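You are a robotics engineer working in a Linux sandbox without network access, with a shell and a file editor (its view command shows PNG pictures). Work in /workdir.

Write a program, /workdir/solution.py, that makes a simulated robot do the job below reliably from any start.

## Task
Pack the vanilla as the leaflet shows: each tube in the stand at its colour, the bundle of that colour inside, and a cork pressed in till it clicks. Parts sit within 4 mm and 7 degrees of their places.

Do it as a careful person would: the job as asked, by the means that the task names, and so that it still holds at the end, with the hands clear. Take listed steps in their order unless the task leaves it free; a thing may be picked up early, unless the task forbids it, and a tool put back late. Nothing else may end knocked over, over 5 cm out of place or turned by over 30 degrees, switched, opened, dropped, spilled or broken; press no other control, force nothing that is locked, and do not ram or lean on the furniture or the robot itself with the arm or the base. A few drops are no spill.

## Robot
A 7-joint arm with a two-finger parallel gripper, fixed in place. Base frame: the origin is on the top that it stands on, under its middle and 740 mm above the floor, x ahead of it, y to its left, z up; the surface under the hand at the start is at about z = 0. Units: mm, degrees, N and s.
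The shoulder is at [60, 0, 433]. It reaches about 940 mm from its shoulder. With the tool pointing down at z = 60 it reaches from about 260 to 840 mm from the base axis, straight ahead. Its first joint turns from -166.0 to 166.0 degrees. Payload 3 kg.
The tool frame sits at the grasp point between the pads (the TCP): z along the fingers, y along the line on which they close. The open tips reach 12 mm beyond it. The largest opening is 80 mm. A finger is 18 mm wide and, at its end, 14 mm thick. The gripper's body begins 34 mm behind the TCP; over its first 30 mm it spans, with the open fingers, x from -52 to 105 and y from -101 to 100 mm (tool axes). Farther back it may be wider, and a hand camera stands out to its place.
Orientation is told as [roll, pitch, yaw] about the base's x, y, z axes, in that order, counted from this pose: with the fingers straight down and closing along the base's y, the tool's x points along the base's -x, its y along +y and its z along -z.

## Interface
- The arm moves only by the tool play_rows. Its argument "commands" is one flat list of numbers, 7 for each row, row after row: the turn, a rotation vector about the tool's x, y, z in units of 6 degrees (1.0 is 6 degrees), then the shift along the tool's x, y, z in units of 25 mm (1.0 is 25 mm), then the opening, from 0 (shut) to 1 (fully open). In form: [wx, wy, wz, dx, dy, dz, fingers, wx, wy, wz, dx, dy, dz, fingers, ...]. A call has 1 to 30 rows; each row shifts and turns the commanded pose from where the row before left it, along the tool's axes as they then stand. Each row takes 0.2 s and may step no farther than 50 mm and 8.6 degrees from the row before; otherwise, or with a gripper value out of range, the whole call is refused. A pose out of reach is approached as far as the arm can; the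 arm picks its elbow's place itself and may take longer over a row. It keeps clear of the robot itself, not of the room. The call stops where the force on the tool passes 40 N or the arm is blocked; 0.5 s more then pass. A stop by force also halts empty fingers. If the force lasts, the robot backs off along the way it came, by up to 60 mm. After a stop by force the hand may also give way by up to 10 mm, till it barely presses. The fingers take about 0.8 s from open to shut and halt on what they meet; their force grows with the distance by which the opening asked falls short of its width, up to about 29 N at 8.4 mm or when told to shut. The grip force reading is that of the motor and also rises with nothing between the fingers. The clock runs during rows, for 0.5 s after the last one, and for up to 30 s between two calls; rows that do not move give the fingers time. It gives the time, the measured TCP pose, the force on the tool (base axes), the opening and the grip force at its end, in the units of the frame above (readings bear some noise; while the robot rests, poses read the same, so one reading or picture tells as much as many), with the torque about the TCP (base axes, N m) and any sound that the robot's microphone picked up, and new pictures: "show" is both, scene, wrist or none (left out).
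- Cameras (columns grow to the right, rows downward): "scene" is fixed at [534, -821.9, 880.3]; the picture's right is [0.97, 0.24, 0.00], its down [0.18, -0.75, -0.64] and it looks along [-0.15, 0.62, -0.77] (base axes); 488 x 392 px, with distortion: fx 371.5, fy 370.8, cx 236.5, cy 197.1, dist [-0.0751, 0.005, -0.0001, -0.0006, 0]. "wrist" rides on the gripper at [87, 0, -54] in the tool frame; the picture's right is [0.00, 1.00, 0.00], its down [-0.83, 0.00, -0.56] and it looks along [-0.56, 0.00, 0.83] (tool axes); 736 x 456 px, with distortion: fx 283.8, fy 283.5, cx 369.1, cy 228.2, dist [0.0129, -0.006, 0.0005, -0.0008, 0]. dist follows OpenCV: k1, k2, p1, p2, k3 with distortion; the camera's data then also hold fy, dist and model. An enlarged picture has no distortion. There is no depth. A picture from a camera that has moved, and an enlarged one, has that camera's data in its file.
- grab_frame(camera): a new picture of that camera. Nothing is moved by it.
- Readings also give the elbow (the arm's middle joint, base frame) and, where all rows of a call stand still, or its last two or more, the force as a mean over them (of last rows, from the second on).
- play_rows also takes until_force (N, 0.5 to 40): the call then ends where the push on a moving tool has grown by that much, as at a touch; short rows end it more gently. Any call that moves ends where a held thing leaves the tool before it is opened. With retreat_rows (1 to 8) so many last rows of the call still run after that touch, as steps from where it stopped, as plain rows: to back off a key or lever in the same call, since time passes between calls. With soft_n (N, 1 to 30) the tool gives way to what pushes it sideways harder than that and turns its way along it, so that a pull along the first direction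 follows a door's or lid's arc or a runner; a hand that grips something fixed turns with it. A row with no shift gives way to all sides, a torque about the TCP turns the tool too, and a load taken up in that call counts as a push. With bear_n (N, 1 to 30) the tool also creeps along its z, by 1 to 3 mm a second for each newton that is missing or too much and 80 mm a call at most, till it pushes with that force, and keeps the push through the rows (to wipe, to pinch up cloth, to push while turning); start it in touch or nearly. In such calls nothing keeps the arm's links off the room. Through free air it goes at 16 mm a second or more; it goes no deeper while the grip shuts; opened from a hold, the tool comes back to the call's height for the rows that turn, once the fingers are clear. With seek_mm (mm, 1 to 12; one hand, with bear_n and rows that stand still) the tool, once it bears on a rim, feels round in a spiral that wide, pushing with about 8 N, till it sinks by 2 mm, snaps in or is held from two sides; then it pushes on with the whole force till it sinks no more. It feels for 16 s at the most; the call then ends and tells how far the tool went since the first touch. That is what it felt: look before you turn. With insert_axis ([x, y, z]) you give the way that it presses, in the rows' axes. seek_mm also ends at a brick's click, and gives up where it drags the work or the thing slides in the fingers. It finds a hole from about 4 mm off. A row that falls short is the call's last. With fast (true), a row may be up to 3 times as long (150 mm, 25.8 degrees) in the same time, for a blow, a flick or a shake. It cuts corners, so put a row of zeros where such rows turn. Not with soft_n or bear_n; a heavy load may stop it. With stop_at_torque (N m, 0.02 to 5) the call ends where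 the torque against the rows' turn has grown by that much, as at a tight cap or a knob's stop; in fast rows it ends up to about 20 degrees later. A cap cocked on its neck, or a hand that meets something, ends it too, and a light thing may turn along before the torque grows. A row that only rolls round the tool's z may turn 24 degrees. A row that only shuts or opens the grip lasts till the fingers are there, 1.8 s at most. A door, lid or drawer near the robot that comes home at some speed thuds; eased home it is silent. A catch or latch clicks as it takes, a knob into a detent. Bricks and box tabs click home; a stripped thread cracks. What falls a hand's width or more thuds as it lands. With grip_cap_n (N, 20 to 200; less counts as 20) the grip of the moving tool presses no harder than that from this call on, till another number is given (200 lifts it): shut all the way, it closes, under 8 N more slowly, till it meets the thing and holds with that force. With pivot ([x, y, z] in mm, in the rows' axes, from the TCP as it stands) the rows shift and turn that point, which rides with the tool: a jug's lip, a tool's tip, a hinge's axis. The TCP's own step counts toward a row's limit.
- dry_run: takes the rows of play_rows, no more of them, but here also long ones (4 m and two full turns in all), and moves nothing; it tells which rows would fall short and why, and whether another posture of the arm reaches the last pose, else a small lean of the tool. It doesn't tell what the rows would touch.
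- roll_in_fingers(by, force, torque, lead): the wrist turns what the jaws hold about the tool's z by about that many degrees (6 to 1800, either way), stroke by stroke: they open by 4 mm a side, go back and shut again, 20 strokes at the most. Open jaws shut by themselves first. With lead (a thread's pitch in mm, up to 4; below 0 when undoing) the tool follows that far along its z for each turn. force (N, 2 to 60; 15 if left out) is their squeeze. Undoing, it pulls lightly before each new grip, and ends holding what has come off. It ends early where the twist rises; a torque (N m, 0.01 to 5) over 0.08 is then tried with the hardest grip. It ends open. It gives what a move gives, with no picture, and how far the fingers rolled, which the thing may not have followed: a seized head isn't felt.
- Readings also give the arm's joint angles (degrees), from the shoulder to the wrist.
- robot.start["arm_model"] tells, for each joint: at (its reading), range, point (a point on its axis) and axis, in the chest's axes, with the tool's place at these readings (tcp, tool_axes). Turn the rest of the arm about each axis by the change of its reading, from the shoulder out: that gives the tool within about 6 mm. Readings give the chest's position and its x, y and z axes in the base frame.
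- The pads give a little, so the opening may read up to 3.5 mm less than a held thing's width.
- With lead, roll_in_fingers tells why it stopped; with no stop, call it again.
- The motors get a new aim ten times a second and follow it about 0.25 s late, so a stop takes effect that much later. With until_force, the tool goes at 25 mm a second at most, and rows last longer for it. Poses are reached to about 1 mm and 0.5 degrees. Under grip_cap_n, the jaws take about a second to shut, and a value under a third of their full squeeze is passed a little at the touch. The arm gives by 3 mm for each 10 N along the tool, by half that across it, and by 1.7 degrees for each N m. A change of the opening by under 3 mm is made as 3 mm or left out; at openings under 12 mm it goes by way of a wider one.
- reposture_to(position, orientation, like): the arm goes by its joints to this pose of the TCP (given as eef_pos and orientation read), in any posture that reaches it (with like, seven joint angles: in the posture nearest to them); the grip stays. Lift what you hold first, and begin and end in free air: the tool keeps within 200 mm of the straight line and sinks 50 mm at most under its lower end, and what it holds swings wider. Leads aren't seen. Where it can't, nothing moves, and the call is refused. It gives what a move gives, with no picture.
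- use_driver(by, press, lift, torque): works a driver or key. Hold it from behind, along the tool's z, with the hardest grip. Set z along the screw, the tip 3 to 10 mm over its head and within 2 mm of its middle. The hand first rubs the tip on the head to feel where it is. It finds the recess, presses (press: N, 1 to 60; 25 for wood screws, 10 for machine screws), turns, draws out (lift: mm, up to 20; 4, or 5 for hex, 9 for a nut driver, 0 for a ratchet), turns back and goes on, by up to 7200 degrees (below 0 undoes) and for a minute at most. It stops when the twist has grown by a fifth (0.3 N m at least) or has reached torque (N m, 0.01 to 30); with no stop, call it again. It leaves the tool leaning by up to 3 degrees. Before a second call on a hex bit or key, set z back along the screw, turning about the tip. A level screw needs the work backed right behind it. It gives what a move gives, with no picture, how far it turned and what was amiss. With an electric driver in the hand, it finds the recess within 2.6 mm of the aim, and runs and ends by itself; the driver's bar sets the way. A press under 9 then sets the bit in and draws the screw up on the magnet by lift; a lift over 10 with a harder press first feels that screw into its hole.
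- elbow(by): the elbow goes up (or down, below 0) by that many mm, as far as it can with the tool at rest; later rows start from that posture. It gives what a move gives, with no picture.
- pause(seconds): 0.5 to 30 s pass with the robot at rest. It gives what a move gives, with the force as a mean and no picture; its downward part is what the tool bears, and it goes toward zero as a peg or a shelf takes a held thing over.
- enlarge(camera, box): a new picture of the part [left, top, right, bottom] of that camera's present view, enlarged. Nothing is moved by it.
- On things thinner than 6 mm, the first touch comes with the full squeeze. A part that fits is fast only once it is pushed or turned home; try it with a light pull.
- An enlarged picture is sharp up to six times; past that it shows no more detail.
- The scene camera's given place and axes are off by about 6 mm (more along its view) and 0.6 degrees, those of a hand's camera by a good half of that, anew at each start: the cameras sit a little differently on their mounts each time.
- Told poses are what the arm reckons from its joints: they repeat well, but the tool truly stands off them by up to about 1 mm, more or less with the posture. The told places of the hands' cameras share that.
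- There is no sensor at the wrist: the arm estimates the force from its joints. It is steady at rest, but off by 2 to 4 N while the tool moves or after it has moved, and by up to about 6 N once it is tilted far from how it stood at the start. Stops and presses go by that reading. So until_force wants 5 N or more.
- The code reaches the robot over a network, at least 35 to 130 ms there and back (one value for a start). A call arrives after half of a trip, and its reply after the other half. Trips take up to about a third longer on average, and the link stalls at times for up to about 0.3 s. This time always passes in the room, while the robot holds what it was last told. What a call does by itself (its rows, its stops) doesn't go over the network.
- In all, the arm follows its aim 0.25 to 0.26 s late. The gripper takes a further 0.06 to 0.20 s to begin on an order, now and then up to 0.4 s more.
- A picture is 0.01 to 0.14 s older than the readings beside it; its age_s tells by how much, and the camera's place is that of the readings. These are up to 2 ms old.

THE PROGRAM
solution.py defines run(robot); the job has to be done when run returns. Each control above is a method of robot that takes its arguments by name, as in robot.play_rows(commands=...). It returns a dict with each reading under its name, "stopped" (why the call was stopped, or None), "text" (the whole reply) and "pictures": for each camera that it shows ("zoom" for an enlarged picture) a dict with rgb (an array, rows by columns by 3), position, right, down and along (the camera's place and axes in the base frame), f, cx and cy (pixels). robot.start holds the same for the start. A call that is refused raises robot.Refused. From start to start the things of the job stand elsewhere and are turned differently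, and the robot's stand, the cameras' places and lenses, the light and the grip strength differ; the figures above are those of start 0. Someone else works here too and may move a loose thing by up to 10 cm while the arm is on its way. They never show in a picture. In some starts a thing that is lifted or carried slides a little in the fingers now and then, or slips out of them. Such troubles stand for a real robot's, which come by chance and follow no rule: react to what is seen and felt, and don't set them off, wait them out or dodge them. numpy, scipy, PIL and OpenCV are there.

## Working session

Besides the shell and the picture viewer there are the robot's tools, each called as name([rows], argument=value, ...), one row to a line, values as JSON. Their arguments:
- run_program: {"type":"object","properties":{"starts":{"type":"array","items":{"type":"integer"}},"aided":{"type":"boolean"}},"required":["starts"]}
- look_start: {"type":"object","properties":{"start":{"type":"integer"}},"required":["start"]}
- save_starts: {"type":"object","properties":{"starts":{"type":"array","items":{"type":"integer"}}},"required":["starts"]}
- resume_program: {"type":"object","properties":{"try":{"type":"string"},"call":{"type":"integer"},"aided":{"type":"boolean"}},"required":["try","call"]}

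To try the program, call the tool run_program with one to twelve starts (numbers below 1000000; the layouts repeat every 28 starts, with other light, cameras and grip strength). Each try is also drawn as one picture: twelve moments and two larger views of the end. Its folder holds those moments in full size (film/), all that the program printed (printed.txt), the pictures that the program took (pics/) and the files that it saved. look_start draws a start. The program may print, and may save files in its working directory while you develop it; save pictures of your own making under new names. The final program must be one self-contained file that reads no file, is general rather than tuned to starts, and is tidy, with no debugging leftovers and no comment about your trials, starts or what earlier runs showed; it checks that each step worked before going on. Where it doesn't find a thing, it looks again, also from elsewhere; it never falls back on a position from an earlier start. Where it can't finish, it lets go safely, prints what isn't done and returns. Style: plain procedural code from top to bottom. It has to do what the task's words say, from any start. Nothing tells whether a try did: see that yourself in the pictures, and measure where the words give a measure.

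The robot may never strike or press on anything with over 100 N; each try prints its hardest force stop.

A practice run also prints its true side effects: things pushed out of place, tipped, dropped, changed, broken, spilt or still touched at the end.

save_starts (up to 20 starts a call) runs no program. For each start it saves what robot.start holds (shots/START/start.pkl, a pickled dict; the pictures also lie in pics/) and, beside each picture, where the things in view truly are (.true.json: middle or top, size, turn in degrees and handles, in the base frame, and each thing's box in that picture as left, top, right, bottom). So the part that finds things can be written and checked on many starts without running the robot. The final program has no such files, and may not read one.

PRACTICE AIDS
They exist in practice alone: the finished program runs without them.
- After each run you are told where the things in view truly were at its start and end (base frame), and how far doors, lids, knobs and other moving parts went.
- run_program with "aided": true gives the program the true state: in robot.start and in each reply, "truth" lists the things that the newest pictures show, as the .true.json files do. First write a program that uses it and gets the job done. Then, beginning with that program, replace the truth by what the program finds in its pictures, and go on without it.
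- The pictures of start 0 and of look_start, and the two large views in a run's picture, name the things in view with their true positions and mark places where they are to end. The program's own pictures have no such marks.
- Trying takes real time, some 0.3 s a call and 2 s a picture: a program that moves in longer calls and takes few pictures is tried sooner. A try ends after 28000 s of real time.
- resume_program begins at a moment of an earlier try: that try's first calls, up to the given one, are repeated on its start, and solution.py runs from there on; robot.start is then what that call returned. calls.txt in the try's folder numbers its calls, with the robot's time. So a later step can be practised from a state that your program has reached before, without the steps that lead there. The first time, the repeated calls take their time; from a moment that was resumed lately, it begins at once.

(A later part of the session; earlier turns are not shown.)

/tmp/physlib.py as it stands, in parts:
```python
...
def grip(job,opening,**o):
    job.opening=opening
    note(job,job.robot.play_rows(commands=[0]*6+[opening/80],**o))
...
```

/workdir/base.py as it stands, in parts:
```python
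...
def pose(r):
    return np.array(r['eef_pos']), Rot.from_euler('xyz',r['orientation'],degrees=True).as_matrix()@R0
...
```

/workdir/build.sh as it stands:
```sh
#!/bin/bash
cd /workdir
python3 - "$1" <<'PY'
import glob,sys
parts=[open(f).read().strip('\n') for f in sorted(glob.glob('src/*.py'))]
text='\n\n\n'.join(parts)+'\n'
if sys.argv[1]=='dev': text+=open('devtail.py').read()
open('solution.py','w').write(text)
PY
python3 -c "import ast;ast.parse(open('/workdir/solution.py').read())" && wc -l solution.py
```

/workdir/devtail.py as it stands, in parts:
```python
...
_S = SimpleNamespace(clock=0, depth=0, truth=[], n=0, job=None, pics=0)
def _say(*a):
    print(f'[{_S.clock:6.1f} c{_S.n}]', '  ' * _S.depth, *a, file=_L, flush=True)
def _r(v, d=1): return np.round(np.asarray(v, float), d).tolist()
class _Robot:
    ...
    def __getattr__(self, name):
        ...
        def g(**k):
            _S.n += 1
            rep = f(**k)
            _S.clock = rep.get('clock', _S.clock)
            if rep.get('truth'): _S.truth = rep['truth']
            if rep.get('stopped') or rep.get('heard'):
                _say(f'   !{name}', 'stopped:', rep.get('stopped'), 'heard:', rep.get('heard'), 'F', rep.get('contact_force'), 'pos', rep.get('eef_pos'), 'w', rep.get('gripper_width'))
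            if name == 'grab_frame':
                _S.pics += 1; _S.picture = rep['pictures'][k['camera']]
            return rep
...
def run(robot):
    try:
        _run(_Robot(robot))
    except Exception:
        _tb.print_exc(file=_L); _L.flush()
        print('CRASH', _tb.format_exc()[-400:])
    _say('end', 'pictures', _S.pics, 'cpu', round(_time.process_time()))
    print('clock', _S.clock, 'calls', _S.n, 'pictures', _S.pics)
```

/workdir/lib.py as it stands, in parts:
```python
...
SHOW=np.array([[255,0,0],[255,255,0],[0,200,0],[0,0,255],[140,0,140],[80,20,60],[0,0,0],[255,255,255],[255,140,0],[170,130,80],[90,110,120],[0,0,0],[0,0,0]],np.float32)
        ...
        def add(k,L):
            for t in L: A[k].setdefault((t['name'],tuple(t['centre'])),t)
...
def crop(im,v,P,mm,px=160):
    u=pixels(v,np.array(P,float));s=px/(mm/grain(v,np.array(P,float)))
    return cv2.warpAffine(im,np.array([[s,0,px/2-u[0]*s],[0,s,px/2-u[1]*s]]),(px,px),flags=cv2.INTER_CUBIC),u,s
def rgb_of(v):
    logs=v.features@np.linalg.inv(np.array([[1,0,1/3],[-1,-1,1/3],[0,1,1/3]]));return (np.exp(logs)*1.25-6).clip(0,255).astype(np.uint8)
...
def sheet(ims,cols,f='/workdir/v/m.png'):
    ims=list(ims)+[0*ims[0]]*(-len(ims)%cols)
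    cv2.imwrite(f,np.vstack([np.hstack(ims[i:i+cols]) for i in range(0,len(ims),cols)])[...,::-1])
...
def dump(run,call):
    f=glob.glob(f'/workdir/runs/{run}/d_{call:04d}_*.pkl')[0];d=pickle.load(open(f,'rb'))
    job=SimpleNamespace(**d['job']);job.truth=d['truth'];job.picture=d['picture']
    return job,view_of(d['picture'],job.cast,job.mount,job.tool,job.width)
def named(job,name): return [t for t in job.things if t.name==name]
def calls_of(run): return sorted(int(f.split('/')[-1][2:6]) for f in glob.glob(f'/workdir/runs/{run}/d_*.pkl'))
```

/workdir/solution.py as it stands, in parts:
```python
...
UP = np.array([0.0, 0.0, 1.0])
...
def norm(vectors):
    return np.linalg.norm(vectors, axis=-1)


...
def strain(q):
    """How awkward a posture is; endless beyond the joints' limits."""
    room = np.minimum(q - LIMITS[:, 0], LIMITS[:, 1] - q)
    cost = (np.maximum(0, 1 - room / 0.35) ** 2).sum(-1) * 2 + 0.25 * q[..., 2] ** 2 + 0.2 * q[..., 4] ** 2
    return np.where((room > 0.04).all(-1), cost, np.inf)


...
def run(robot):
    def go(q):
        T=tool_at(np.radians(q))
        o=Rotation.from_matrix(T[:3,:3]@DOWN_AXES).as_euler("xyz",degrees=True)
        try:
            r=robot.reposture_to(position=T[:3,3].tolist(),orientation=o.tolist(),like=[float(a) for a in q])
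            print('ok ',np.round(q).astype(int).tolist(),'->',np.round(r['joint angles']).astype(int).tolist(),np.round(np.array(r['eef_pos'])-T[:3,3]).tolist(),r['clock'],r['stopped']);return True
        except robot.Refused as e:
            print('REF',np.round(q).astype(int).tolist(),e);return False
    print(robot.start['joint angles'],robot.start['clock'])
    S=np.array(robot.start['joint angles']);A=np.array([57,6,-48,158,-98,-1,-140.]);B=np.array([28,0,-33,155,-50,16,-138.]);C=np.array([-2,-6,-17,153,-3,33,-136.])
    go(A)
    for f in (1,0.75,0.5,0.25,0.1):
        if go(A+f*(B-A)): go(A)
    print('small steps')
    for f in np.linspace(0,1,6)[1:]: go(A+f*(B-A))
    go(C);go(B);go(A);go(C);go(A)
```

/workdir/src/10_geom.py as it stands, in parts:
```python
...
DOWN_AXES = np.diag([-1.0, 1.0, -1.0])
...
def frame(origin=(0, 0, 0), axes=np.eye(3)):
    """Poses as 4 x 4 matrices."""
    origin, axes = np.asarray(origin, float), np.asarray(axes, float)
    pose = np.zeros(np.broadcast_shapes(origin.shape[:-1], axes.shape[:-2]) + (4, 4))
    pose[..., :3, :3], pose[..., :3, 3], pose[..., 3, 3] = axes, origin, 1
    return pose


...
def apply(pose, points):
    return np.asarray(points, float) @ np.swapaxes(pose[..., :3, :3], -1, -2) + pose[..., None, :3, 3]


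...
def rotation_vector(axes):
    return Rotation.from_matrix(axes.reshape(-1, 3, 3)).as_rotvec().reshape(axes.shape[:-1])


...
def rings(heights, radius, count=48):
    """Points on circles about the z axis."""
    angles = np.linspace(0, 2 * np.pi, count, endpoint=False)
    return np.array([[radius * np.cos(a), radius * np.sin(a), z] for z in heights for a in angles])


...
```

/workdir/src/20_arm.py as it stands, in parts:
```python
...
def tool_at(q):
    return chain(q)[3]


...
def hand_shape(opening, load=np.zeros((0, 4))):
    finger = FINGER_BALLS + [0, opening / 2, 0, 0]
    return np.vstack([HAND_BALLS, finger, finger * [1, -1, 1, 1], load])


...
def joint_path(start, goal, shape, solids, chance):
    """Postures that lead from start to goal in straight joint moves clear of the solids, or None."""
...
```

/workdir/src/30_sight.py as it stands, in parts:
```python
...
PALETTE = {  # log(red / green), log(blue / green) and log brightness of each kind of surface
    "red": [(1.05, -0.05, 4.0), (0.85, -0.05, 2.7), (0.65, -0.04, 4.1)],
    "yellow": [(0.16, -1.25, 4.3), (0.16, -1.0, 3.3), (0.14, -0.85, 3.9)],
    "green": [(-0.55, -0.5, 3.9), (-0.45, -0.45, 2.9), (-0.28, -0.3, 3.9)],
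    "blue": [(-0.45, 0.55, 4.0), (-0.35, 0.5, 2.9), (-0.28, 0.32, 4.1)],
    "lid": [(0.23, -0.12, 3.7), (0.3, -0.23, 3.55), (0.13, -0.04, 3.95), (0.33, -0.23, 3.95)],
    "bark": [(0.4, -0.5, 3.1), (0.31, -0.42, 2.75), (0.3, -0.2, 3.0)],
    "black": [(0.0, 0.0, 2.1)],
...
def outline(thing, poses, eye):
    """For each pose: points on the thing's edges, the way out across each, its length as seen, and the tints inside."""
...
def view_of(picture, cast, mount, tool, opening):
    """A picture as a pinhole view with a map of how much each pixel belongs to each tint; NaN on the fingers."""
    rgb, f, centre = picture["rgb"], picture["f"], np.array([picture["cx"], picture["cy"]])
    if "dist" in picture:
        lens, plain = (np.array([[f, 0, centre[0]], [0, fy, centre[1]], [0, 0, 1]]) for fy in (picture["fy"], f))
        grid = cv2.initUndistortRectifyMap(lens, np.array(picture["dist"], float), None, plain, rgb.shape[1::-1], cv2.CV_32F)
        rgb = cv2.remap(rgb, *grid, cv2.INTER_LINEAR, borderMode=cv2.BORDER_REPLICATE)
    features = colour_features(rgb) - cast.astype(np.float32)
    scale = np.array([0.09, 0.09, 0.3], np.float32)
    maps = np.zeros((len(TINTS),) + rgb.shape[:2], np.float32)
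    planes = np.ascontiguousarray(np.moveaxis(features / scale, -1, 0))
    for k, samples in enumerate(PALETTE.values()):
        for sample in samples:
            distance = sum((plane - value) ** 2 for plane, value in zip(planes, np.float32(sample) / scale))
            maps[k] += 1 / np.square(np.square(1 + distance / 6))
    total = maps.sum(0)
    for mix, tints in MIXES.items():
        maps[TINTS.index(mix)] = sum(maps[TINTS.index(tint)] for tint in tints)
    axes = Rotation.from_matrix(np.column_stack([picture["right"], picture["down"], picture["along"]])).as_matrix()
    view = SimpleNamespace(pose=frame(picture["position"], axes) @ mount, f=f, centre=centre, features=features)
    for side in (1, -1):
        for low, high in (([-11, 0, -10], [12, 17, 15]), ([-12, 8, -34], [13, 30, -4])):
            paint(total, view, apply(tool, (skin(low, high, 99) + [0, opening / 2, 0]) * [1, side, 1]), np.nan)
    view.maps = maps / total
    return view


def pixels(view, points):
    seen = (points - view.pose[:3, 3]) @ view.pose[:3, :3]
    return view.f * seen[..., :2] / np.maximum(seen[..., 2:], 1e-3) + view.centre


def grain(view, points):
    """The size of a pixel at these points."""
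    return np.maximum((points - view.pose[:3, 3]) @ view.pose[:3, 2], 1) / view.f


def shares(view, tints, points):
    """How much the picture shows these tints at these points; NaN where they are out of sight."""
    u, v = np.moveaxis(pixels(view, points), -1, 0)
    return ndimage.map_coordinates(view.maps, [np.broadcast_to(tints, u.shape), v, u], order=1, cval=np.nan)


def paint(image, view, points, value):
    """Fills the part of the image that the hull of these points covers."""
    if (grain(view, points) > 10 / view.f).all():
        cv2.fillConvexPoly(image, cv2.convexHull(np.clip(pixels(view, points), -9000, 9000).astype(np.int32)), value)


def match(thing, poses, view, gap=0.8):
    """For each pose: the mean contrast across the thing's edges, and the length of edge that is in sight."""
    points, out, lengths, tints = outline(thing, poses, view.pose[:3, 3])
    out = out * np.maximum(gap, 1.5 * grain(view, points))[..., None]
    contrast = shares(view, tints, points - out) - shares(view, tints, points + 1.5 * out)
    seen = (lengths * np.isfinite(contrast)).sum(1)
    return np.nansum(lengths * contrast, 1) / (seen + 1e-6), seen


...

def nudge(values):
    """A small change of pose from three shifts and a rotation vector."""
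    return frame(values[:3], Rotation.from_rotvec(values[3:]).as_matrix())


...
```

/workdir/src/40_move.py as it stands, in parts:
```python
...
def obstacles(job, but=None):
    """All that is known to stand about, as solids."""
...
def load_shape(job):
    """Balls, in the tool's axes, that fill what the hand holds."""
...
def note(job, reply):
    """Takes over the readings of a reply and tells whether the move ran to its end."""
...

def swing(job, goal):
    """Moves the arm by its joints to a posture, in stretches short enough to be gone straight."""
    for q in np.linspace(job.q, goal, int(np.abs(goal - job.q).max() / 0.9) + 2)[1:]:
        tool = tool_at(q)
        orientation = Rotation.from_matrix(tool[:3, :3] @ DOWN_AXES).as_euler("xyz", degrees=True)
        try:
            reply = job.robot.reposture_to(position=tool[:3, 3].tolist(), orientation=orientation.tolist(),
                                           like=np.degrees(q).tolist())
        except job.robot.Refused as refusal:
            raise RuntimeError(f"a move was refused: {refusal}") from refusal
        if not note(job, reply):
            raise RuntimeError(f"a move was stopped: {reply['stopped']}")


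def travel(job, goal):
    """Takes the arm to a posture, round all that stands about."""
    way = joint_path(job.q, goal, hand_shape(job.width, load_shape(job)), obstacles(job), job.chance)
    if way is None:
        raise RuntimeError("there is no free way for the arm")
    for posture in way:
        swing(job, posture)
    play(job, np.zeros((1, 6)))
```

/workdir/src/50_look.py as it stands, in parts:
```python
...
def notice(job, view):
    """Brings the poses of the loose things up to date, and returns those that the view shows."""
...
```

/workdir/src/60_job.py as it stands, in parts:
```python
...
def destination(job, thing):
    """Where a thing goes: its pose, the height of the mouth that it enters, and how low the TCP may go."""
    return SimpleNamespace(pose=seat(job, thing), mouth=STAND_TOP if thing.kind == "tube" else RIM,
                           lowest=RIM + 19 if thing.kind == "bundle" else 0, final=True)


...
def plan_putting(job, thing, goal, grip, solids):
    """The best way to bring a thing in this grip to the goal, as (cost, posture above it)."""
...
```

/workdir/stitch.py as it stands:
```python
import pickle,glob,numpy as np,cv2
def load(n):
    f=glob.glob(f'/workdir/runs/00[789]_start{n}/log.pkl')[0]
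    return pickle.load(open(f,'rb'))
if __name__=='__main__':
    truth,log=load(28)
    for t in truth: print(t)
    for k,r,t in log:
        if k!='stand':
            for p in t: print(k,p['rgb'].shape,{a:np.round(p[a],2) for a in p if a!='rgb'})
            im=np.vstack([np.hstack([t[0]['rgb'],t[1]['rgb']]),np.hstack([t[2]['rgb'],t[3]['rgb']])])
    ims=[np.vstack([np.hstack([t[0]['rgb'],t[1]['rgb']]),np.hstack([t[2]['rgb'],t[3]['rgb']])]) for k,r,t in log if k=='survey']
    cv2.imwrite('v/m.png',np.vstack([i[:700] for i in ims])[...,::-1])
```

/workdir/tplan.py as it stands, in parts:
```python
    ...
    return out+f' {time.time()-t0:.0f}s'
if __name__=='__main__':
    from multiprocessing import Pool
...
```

```bash
cd /workdir; cat > t.py <<'EOF'
from lib import *
np.set_printoptions(linewidth=200,suppress=True)
job,v=dump('013_start0',89);notice(job,v)
th=named(job,'yellow tube')[0]
job.q=np.radians([95.3, 12.3, -72.9, 161.2, -141.3, -19.3, -146.4])
th.held=True;th.grip=frame([0,0,128],DOWN_AXES);job.width=29.5
cost,entry=plan_putting(job,th,destination(job,th),th.grip,obstacles(job))
way=joint_path(job.q,entry,hand_shape(job.width,load_shape(job)),obstacles(job),job.chance)
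q0=job.q;print(np.degrees(q0).round())
for g in way:
    for q in np.linspace(q0,g,int(np.abs(g-q0).max()/0.9)+2)[1:]:
        T=tool_at(q);print(np.degrees(q).round(),T[:3,3].round(),T[:3,2].round(2))
    q0=g
EOF
python3 t.py; ls runs/013_start0 | grep -v "^d_"; python3 -c "
import pickle
d=pickle.load(open('/workdir/shots/0/start.pkl','rb'))
print(d['arm_model'])"
```

```text
[  95.   12.  -73.  161. -141.  -19. -146.]
[  58.    2.  -58.  154. -109.   -9. -140.] [434. 109. 245.] [ 0.38  0.13 -0.92]
[  20.   -9.  -42.  146.  -77.    1. -133.] [ 564. -109.  382.] [ 0.62 -0.19 -0.76]
[   6.   -1.  -26.  150.  -36.   10. -137.] [ 536. -141.  295.] [ 0.33 -0.23 -0.92]
[  -9.    8.   -9.  153.    4.   19. -141.] [ 454. -133.  192.] [ 0.  0. -1.]
calls.txt
film
film.png
pics
printed.txt
solution.py
trace.txt
{'at': [0.7, -6.82, 0.45, 138.93, 0.06, 47.85, 1.06], 'range': [[-164.0, 164.0], [-99.0, 99.0], [-164.0, 164.0], [6.0, 174.0], [-164.0, 164.0], [-33.0, 179.0], [-209.0, 119.0]], 'point': [[60.0, 0.0, 0.0], [60.0, 0.0, 0.0], [22.5, -0.5, 313.8], [104.4, 1.2, 323.6], [444.5, 7.8, 127.3], [444.5, 7.8, 127.3], [532.5, 9.5, 20.3]], 'axis': [[0.0, 0.0, 1.0], [-0.0123, 0.9999, 0.0], [-0.1188, -0.0015, 0.9929], [-0.02, 0.9998, -0.0009], [0.7417, 0.0142, -0.6706], [-0.0193, 0.9998, -0.0001], [0.0006, -0.0001, -1.0]], 'slides': [False, False, False, False, False, False, False], 'tcp': [532.6, 9.5, -79.7], 'tool_axes': [[-1.0, -0.0009, -0.0006], [-0.0009, 1.0, -0.0001], [0.0006, -0.0001, -1.0]]}
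```

```bash
cd /workdir; python3 - <<'EOF'
s=open('solution.py').read()
s=s[:s.index("    S=np.array")]+'''    S=np.array(robot.start['joint angles']);A=np.array([58,2,-58,154,-109,-9,-140.]);B=np.array([20,-9,-42,146,-77,1,-133.]);C=np.array([6,-1,-26,150,-36,10,-137.])
    go(A)
    for f in (1,1,0.9,0.75,0.5,0.25):
        if go(A+f*(B-A)): go(A)
    print('small steps')
    for f in np.linspace(0,1,6)[1:]: go(A+f*(B-A))
    go(C);go(B);go(A)
    import io,contextlib
    rng=np.random.default_rng(1);q=A;n=0;log=[]
    while n<70:
        g=q+rng.uniform(-50,50,7)*[1,.5,1,.5,1,.6,1]
        path=np.radians(np.linspace(q,g,12));T=tool_at(path)
        if not np.isfinite(strain(path)).all() or abs(g[0]+g[2])>100 or abs(g[5])>45: continue
        if n and (T[:,2,3].min()<430 or T[:,0,3].min()<250) or T[-1,2,3]<430 or T[-1,0,3]<250 or T[:,2,2].max()>-0.3: continue
        n+=1
        b=io.StringIO()
        with contextlib.redirect_stdout(b): ok=go(g)
        if not ok: print('from',np.round(q).astype(int).tolist(),b.getvalue()[:50],T[0,:3,3].round(),T[-1,:3,3].round(),T[:,2,3].min().round(),T[-1,:3,2].round(2))
        else: q=g
'''
open('solution.py','w').write(s)
EOF
```

```text
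(no output)
```

resume_program(try="013_start0", call=93)

```text
start 0: the simulator could not run this start; take another
```

```bash
cd /workdir; ls runs | tail -5; ls runs/015* 2>/dev/null; cat runs/015*/printed.txt 2>/dev/null | head -30; tail -36 solution.py; python3 -c "import ast;ast.parse(open('solution.py').read())"
```

```text
013_start1
013_start2
013_start3
014_start0
015_start0
printed.txt
solution.py
[95.3, 12.3, -72.9, 161.2, -141.3, -19.3, -146.4] 173.8
ok  [58, 2, -58, 154, -109, -9, -140] -> [57, 2, -57, 154, -108, -9, -141] [-0.0, -0.0, 0.0] 175.8 None
REF [20, -9, -42, 146, -77, 1, -133] it found no way there; nothing moved
REF [20, -9, -42, 146, -77, 1, -133] it found no way there; nothing moved
REF [24, -8, -44, 147, -80, 0, -134] it found no way there; nothing moved
ok  [30, -6, -46, 148, -85, -2, -135] -> [27, -6, -44, 148, -84, -2, -136] [0.0, -0.0, 1.0] 177.8 None
ok  [58, 2, -58, 154, -109, -9, -140] -> [43, 2, -42, 152, -117, -9, -131] [-1.0, 0.0, -0.0] 179.4 None
ok  [39, -4, -50, 150, -93, -4, -136] -> [36, -3, -46, 150, -92, -4, -137] [0.0, 1.0, -0.0] 181.6 None
ok  [58, 2, -58, 154, -109, -9, -140] -> [46, 2, -45, 153, -114, -9, -135] [1.0, -1.0, 0.0] 183.7 None
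ok  [48, -1, -54, 152, -101, -6, -138] -> [43, 0, -49, 152, -101, -7, -138] [0.0, 1.0, -0.0] 185.6 None
ok  [58, 2, -58, 154, -109, -9, -140] -> [49, 2, -48, 153, -112, -9, -136] [-0.0, 1.0, -1.0] 186.8 None
small steps
ok  [50, 0, -55, 152, -103, -7, -139] -> [47, 1, -51, 151, -107, -8, -134] [0.0, -0.0, -1.0] 187.8 None
ok  [43, -2, -52, 151, -96, -5, -137] -> [44, -2, -53, 151, -97, -5, -136] [0.0, 0.0, 0.0] 188.7 None
ok  [35, -5, -48, 149, -90, -3, -136] -> [33, -4, -46, 149, -92, -3, -133] [-0.0, -0.0, -0.0] 189.8 None
ok  [28, -7, -45, 148, -83, -1, -134] -> [30, -7, -48, 148, -84, 0, -134] [0.0, 0.0, -0.0] 190.8 None
ok  [20, -9, -42, 146, -77, 1, -133] -> [18, -9, -40, 146, -76, 1, -134] [0.0, -0.0, 0.0] 191.8 None
ok  [6, -1, -26, 150, -36, 10, -137] -> [11, -1, -31, 150, -38, 10, -136] [-0.0, 0.0, -1.0] 193.6 None
ok  [20, -9, -42, 146, -77, 1, -133] -> [18, -9, -40, 146, -77, 0, -132] [-0.0, -0.0, -0.0] 195.3 None
REF [58, 2, -58, 154, -109, -9, -140] it found no way there; nothing moved
from [58, 2, -58, 154, -109, -9, -140] REF [10, -9, -30, 130, -143, -20, -137] it found n [430. 107. 241.] [544. -73. 435.] 241.0 [ 0.69  0.03 -0.72]
            via = start + chance.uniform(0.2, 0.8) * (goal - start) + chance.normal([0, -0.3, 0, -0.2, 0, 0, 0], 0.35)
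            if np.isfinite(strain(via)):
                ways.append([start] + leaves[chance.integers(len(leaves))] + [via] + enters[chance.integers(len(enters))] + [goal])
        for way in sorted(ways, key=lambda way: norm(np.diff(way, axis=0)).sum() + 0.3 * len(way)):
            if all(passable(a, b, wanted) for a, b in zip(way, way[1:])):
                return way[1:]
    return None
def run(robot):
    def go(q):
        T=tool_at(np.radians(q))
        o=Rotation.from_matrix(T[:3,:3]@DOWN_AXES).as_euler("xyz",degrees=True)
        try:
            r=robot.reposture_to(position=T[:3,3].tolist(),orientation=o.tolist(),like=[float(a) for a in q])
            print('ok ',np.round(q).astype(int).tolist(),'->',np.round(r['joint angles']).astype(int).tolist(),np.round(np.array(r['eef_pos'])-T[:3,3]).tolist(),r['clock'],r['stopped']);return True
        except robot.Refused as e:
            print('REF',np.round(q).astype(int).tolist(),e);return False
    print(robot.start['joint angles'],robot.start['clock'])
    S=np.array(robot.start['joint angles']);A=np.array([58,2,-58,154,-109,-9,-140.]);B=np.array([20,-9,-42,146,-77,1,-133.]);C=np.array([6,-1,-26,150,-36,10,-137.])
    go(A)
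    for f in (1,1,0.9,0.75,0.5,0.25):
        if go(A+f*(B-A)): go(A)
    print('small steps')
    for f in np.linspace(0,1,6)[1:]: go(A+f*(B-A))
    go(C);go(B);go(A)
    import io,contextlib
    rng=np.random.default_rng(1);q=A;n=0;log=[]
    while n<70:
        g=q+rng.uniform(-50,50,7)*[1,.5,1,.5,1,.6,1]
        path=np.radians(np.linspace(q,g,12));T=tool_at(path)
        if not np.isfinite(strain(path)).all() or abs(g[0]+g[2])>100 or abs(g[5])>45: continue
        if n and (T[:,2,3].min()<430 or T[:,0,3].min()<250) or T[-1,2,3]<430 or T[-1,0,3]<250 or T[:,2,2].max()>-0.3: continue
        n+=1
        b=io.StringIO()
        with contextlib.redirect_stdout(b): ok=go(g)
        if not ok: print('from',np.round(q).astype(int).tolist(),b.getvalue()[:50],T[0,:3,3].round(),T[-1,:3,3].round(),T[:,2,3].min().round(),T[-1,:3,2].round(2))
        else: q=g
```

```bash
cd /workdir
grep -n "while " src/*.py
python3 - <<'EOF'
s=open('/workdir/devtail.py').read()
s=s.replace("""def run(robot):
    try:
""","""def _dog(*a):
    raise KeyboardInterrupt('watchdog')
def run(robot):
    try:
        import signal
        signal.signal(signal.SIGVTALRM, _dog); signal.setitimer(signal.ITIMER_VIRTUAL, 1500)
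    except Exception as e:
        _say('no watchdog', e)
    try:
""").replace("    except Exception:\n        _tb.print_exc","    except BaseException:\n        _tb.print_exc")
s=s.replace("""            _S.n += 1
            rep = f(**k)
""","""            if _S.clock > 2400 or _time.process_time() > 1500: raise KeyboardInterrupt('too long')
            try:
                rep = f(**k)
            except self.Refused as e:
                _say('   !refused', name, _r(np.degrees(_S.job.q), 0), '->', _r(k.get('like', 0), 0), e)
                raise
            _S.n += 1
""")
open('/workdir/devtail.py','w').write(s)
s=open('/workdir/src/40_move.py').read()
old=s[s.index("def swing(job, goal):"):s.index("def travel(")]
new='''def swing(job, goal, stretch=0.9):
    """Moves the arm by its joints to a posture, in stretches short enough to be accepted and gone straight."""
    for q in np.linspace(job.q, goal, int(np.abs(goal - job.q).max() / stretch) + 2)[1:]:
        tool = tool_at(q)
        orientation = Rotation.from_matrix(tool[:3, :3] @ DOWN_AXES).as_euler("xyz", degrees=True)
        try:
            reply = job.robot.reposture_to(position=tool[:3, 3].tolist(), orientation=orientation.tolist(),
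                                           like=np.degrees(q).tolist())
        except job.robot.Refused as refusal:
            if stretch < 0.15:
                raise RuntimeError(f"a move was refused: {refusal}") from refusal
            swing(job, q, stretch / 3)
            continue
        if not note(job, reply):
            raise RuntimeError(f"a move was stopped: {reply['stopped']}")


'''
open('/workdir/src/40_move.py','w').write(s.replace(old,new))
EOF
cat > cstat.py <<'EOF'
from lib import *
from multiprocessing import Pool
def one(a):
    run,c=a;job,v=dump(run,c);eye=v.pose[:3,3];out=[]
    def samp(k,P):
        u=pixels(v,P);ok=(grain(v,P)>.1)&(grain(v,P)<1.3)&np.isfinite(shares(v,0,P))
        for x,y in u[ok].round().astype(int): out.append((k,*v.features[y,x]))
    rng=np.random.default_rng(c)
    for t in job.truth:
        C=np.array(t['centre'],float);b=np.arctan2(*(eye-C)[1::-1]);a=b+rng.uniform(-1,1,24)
        ring=np.column_stack([np.cos(a),np.sin(a),0*a])
        if 'tube' in t['name'] and t['tilt']<10: samp(t['name'].split()[0],C+15*ring+np.outer(rng.uniform(42,60,24)-75,UP))
        if 'cork' in t['name'] and t['tilt']<10:
            samp('lid',C+rng.uniform(-9,9,(24,3))*[1,1,0]+13*UP)
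            if (eye-C)[2]<2*norm((eye-C)[:2]): samp('side',C+17*ring+np.outer(rng.uniform(3,9,24),UP))
    return out
if __name__=='__main__':
    L=[(r,c) for r in [f'013_start{k}' for k in range(4)] for c in calls_of(r)]
    with Pool(2) as p: R=sum(p.map(one,L),[])
    pickle.dump(R,open('/tmp/cs.pkl','wb'))
    ims=[]
    for k in ['red','yellow','green','blue','lid','side']:
        F=np.array([r[1:] for r in R if r[0]==k]);print(k,len(F))
        for ch in (0,1):
            im=np.full((300,300,3),255,np.uint8);X=lambda f:(int(150+f[ch]*110),int(300-(f[2]-1.8)*80))
            cv2.line(im,(150,0),(150,300),(200,200,200))
            for z in (2,3,4,5): cv2.line(im,(0,int(300-(z-1.8)*80)),(300,int(300-(z-1.8)*80)),(220,220,220))
            for f in F: cv2.circle(im,X(f),0,(0,0,0))
            for j,(n,S) in enumerate(PALETTE.items()):
                for s in S: cv2.circle(im,X(s),4,tuple(int(x) for x in (SHOW[j] if n!='pale' else (200,200,200))),2)
            cv2.putText(im,f'{k} {"rb"[ch]}',(3,14),0,.5,(0,0,0));ims.append(im)
    sheet(ims,4)
EOF
export OMP_NUM_THREADS=1 OPENBLAS_NUM_THREADS=1; timeout 500 python3 cstat.py
```

```text
src/50_look.py:81:        while pairs and pairs[0][0] < 150:
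src/50_look.py:175:        while thing.pose is not None and len(views) < 2:
src/50_look.py:223:    while things and len(views) < 3:
src/60_job.py:173:    while "snap" not in job.heard and job.push < 34 and job.tool[2, 3] > tool[2, 3] - 4:
red 3247
yellow 2693
green 3024
blue 2432
lid 6699
side 6633
```

View /workdir/v/m.png

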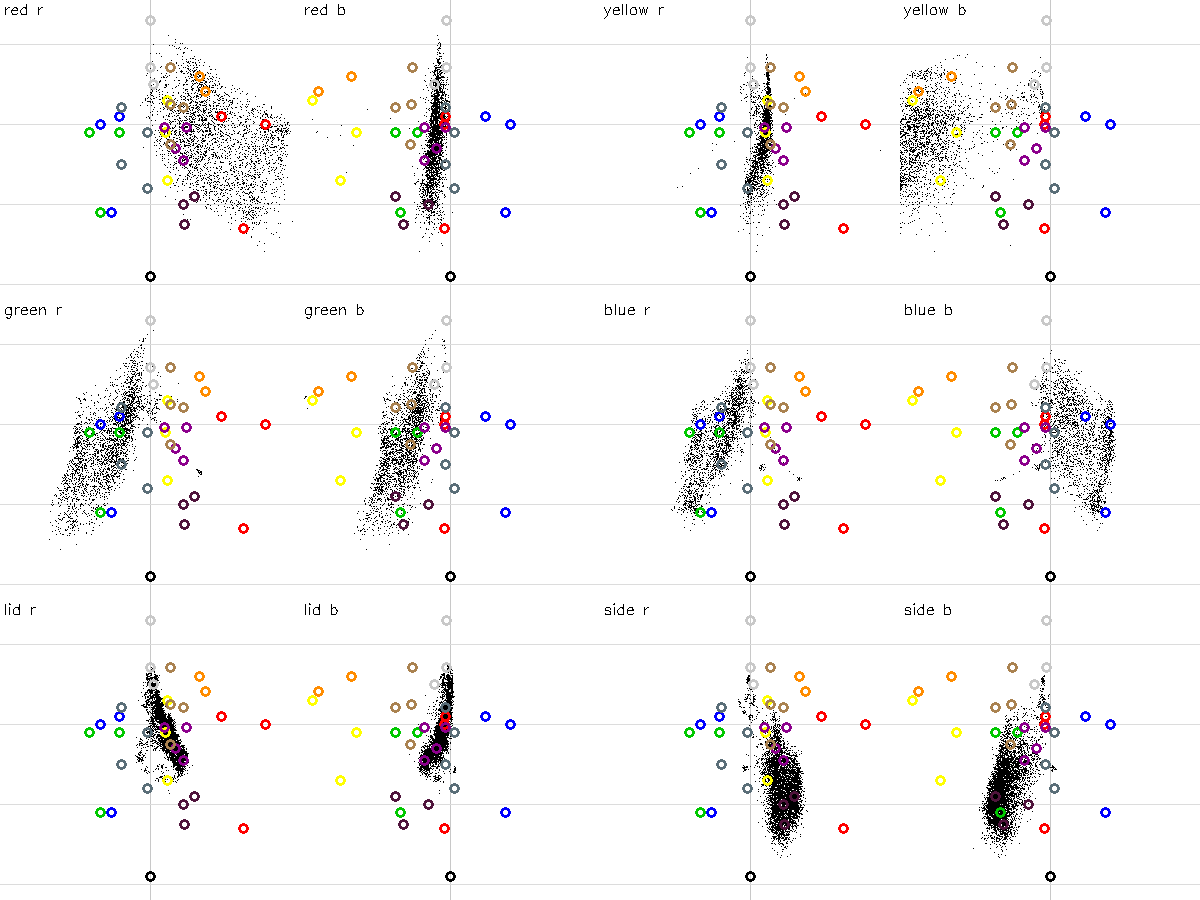

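```bash
cd /workdir; cat > t.py <<'EOF'
from lib import *
ims=[];seen=set()
for run in [f'013_start{k}' for k in range(4)]:
    for c in calls_of(run):
        d=pickle.load(open(glob.glob(f'runs/{run}/d_{c:04d}_*')[0],'rb'))
        H=[t for t in d['job']['things'] if t.held]
        if not H: continue
        t=H[0];lean=round(np.degrees(rotation_vector(t.grip[:3,:3]@DOWN_AXES)[1])/15)*15
        key=(t.kind,lean,run if lean==0 and t.kind=='tube' else 0)
        if key in seen: continue
        seen.add(key);print(run,c,t.name,lean)
        im=(255*(d['picture']['rgb']/255.)**.7).astype(np.uint8)[56:456,249:489]
        ims.append(cv2.resize(im,None,fx=1.2,fy=1.2,interpolation=cv2.INTER_CUBIC))
sheet(ims[:12],6)
EOF
timeout 300 python3 t.py
```

```text
013_start0 69 red tube 0
013_start0 231 red bundle -45
013_start0 340 cork -15
013_start0 382 cork 0
013_start1 98 red tube 0
013_start1 126 yellow tube -45
013_start1 162 green tube -15
013_start2 56 red tube 0
013_start2 142 blue tube -30
013_start2 200 yellow bundle -60
013_start3 57 red tube 0
```

View /workdir/v/m.png

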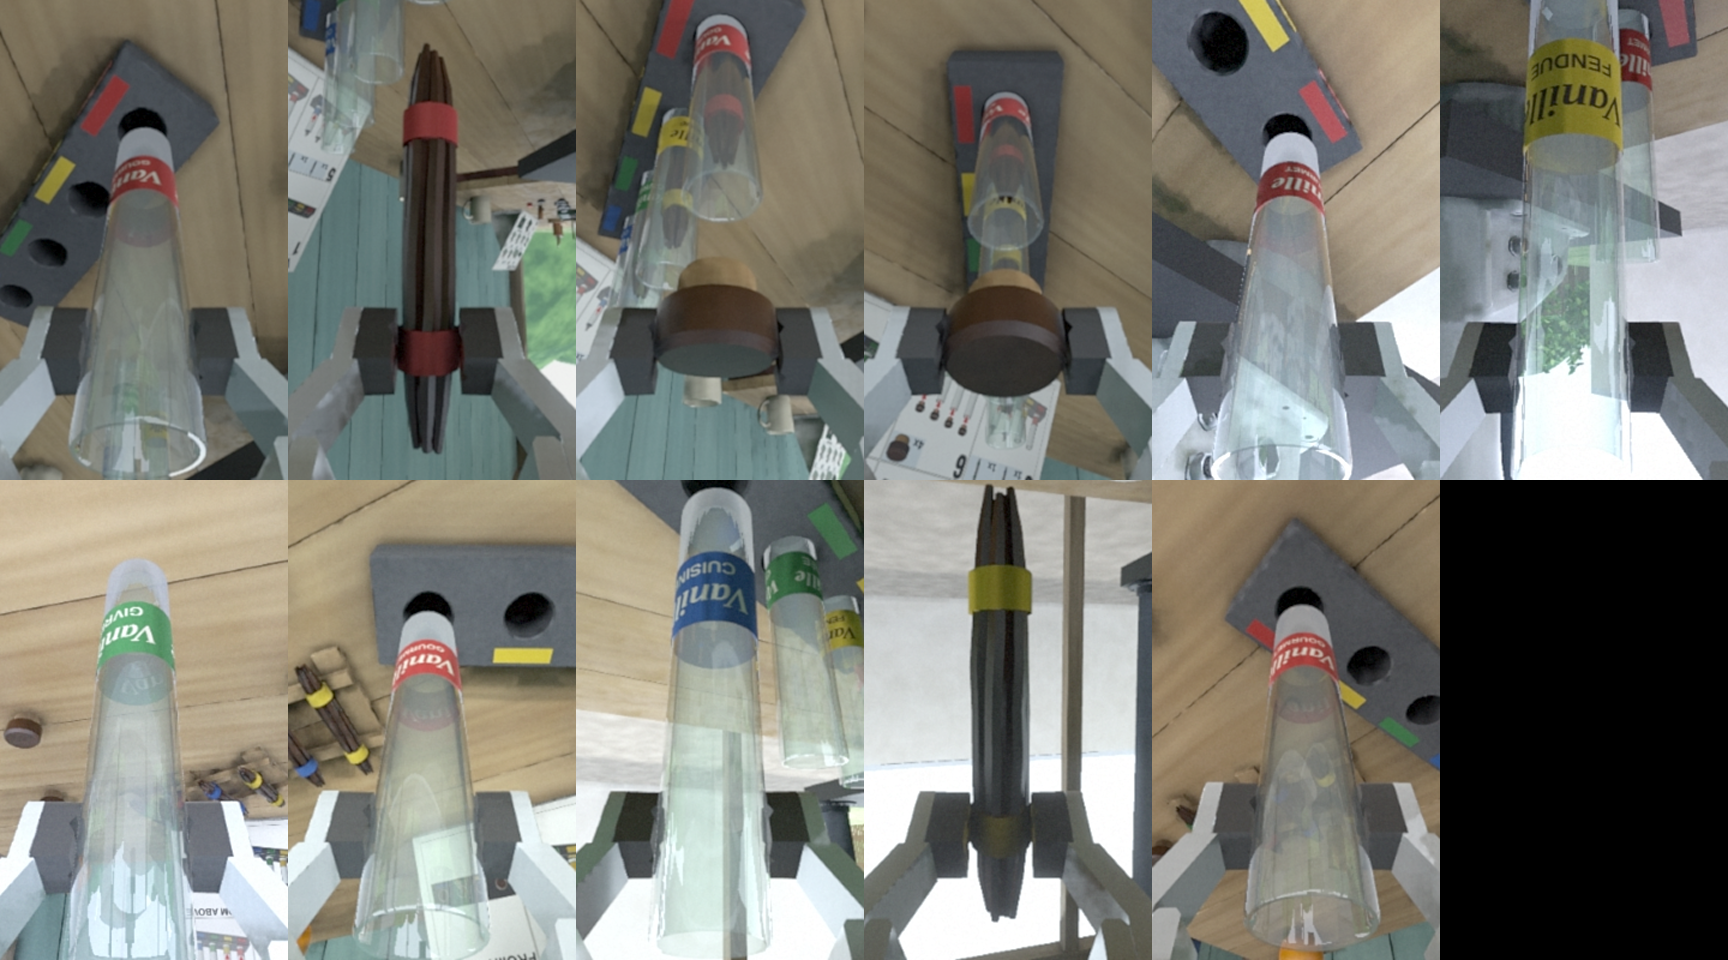

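```bash
cd /workdir; cp -r src /tmp/src_v1; python3 - <<'EOF'
s=open('/workdir/src/30_sight.py').read()
s=s.replace('''    "red": [(1.05, -0.05, 4.0), (0.85, -0.05, 2.7), (0.65, -0.04, 4.1)],
    "yellow": [(0.16, -1.25, 4.3), (0.16, -1.0, 3.3), (0.14, -0.85, 3.9)],
    "green": [(-0.55, -0.5, 3.9), (-0.45, -0.45, 2.9), (-0.28, -0.3, 3.9)],
    "blue": [(-0.45, 0.55, 4.0), (-0.35, 0.5, 2.9), (-0.28, 0.32, 4.1)],
    "lid": [(0.23, -0.12, 3.7), (0.3, -0.23, 3.55), (0.13, -0.04, 3.95), (0.33, -0.23, 3.95)],
''','''    "red": [(1.05, -0.1, 4.0), (0.85, -0.15, 2.9), (0.65, -0.1, 4.1), (0.62, -0.14, 3.3), (0.48, -0.08, 4.4)],
    "yellow": [(0.16, -1.25, 4.3), (0.12, -1.0, 3.3), (0.14, -0.85, 3.9)],
    "green": [(-0.55, -0.5, 3.9), (-0.55, -0.5, 3.0), (-0.28, -0.3, 3.9), (-0.3, -0.35, 3.3)],
    "blue": [(-0.45, 0.55, 4.0), (-0.45, 0.45, 3.0), (-0.28, 0.32, 4.1), (-0.35, 0.25, 3.4)],
    "lid": [(0.23, -0.12, 3.7), (0.3, -0.23, 3.55), (0.13, -0.04, 3.95), (0.33, -0.23, 3.95), (0.09, -0.03, 4.15)],
''')
s=s.replace('''    view = SimpleNamespace(pose=frame(picture["position"], axes) @ mount, f=f, centre=centre, features=features)
''','''    view = SimpleNamespace(pose=frame(picture["position"], axes) @ mount, f=f, centre=centre, features=features,
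                           planes=np.moveaxis(cv2.GaussianBlur(rgb.astype(np.float32), (0, 0), 0.6), -1, 0).copy())
''')
s=s.replace('''def paint(''','''def colours(view, points):
    """The picture's red, green and blue at these points."""
    u, v = np.moveaxis(pixels(view, points), -1, 0)
    return np.stack([ndimage.map_coordinates(plane, [v, u], order=1, mode="nearest") for plane in view.planes], -1)


def unlike(a, b):
    """How clearly two colours differ, from 0 to 1, with more regard for hue than for brightness."""
    change = (a - b) / (a + b + 24)
    hue = change - change.mean(-1, keepdims=True)
    size = (change ** 2).mean(-1) + 9 * (hue ** 2).mean(-1)
    return size / (size + 0.08 ** 2)


def paint(''')
old=s[s.index("def match("):s.index("def nudge(")]
new='''def match(thing, poses, view, gap=0.8, plain=0.0):
    """For each pose: the mean contrast across the thing's edges, and the length of edge that is in sight.

    The contrast is that of the thing's own tints and, for the share given by plain, that of any two colours."""
    points, out, lengths, tints = outline(thing, poses, view.pose[:3, 3])
    out = out * np.maximum(gap, 1.5 * grain(view, points))[..., None]
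    contrast = shares(view, tints, points - out) - shares(view, tints, points + 1.5 * out)
    if plain:
        contrast += plain * (unlike(colours(view, points - out), colours(view, points + out)) - contrast)
    seen = (lengths * np.isfinite(contrast)).sum(1)
    return np.nansum(lengths * contrast, 1) / (seen + 1e-6), seen


def edge_points(thing, pose, view, reach):
    """Model points, with the planes through the camera in which the picture shows their edges, and weights."""
    points, out, lengths, tints = outline(thing, pose[None], view.pose[:3, 3])
    points, out, lengths = points[0], out[0], lengths[0]
    pitch = np.maximum(0.5 * grain(view, points), reach / 16)[:, None]
    offsets = np.arange(-22, 23) * pitch
    spots = points[:, None] + offsets[..., None] * out[:, None]
    drop = -4 * ndimage.gaussian_filter1d(shares(view, tints[:, None], spots), 1.6, axis=1, order=1, truncate=3)
    profile = ndimage.gaussian_filter1d(colours(view, spots), 1.0, axis=1)
    ahead, behind = (ndimage.shift(profile, [0, by, 0], order=0, mode="nearest") for by in (-2, 2))
    slope = norm(np.gradient(profile, axis=1))
    crest = slope >= ndimage.maximum_filter1d(slope, 3, axis=1)
    strength = np.nan_to_num(crest * unlike(ahead, behind) * np.clip(0.35 + 1.5 * drop, 0, 1))
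    peak = (strength * np.exp(-0.5 * (offsets / np.maximum(reach, 3 * pitch)) ** 2)).argmax(1)[:, None]
    around = slope ** 3 * (np.abs(np.arange(45) - peak) <= 2) + 1e-12
    rays = points + out * ((around * offsets).sum(1) / around.sum(1))[:, None] - view.pose[:3, 3]
    normals = out - rays * ((out * rays).sum(1) / norm(rays) ** 2)[:, None]
    trust = np.clip(2.5 * np.take_along_axis(strength, peak, 1)[:, 0] - 0.15, 0, 1)
    weights = np.sqrt(lengths / 20) * trust / (0.25 + 0.3 * grain(view, points))
    return apply(np.linalg.inv(pose), points), normals @ view.pose[:3, :3], weights


'''
s=s.replace(old,new)
open('/workdir/src/30_sight.py','w').write(s)
EOF
cat > t.py <<'EOF'
from lib import *
# radial/axial profiles of held things in the model frame, to check the geometry
ims=[]
for run,c in [('013_start0',340),('013_start0',356),('013_start0',382),('013_start0',578),('013_start0',373),('013_start0',454)]:
    job,v=dump(run,c)
    th=min([t for t in named(job,'cork') if t.pose is not None],key=lambda t:norm(t.pose[:3,3]-job.tool[:3,3]))
    im=(255*(rgb_of(v)/255.)**.6).astype(np.uint8)
    cr,u,s=crop(im,v,apply(th.pose,[[0,0,18]])[0],50,500)
    for z,r in [(0,11),(13,17),(25,17),(27,15)]:
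        for p in (pixels(v,apply(th.pose,rings([z],r,60)))-u)*s+250: cv2.circle(cr,tuple(int(a) for a in p),1,(0,255,255),-1)
    ims.append(cr)
sheet(ims,3)
EOF
timeout 300 python3 t.py
```

```text
(no output)
```

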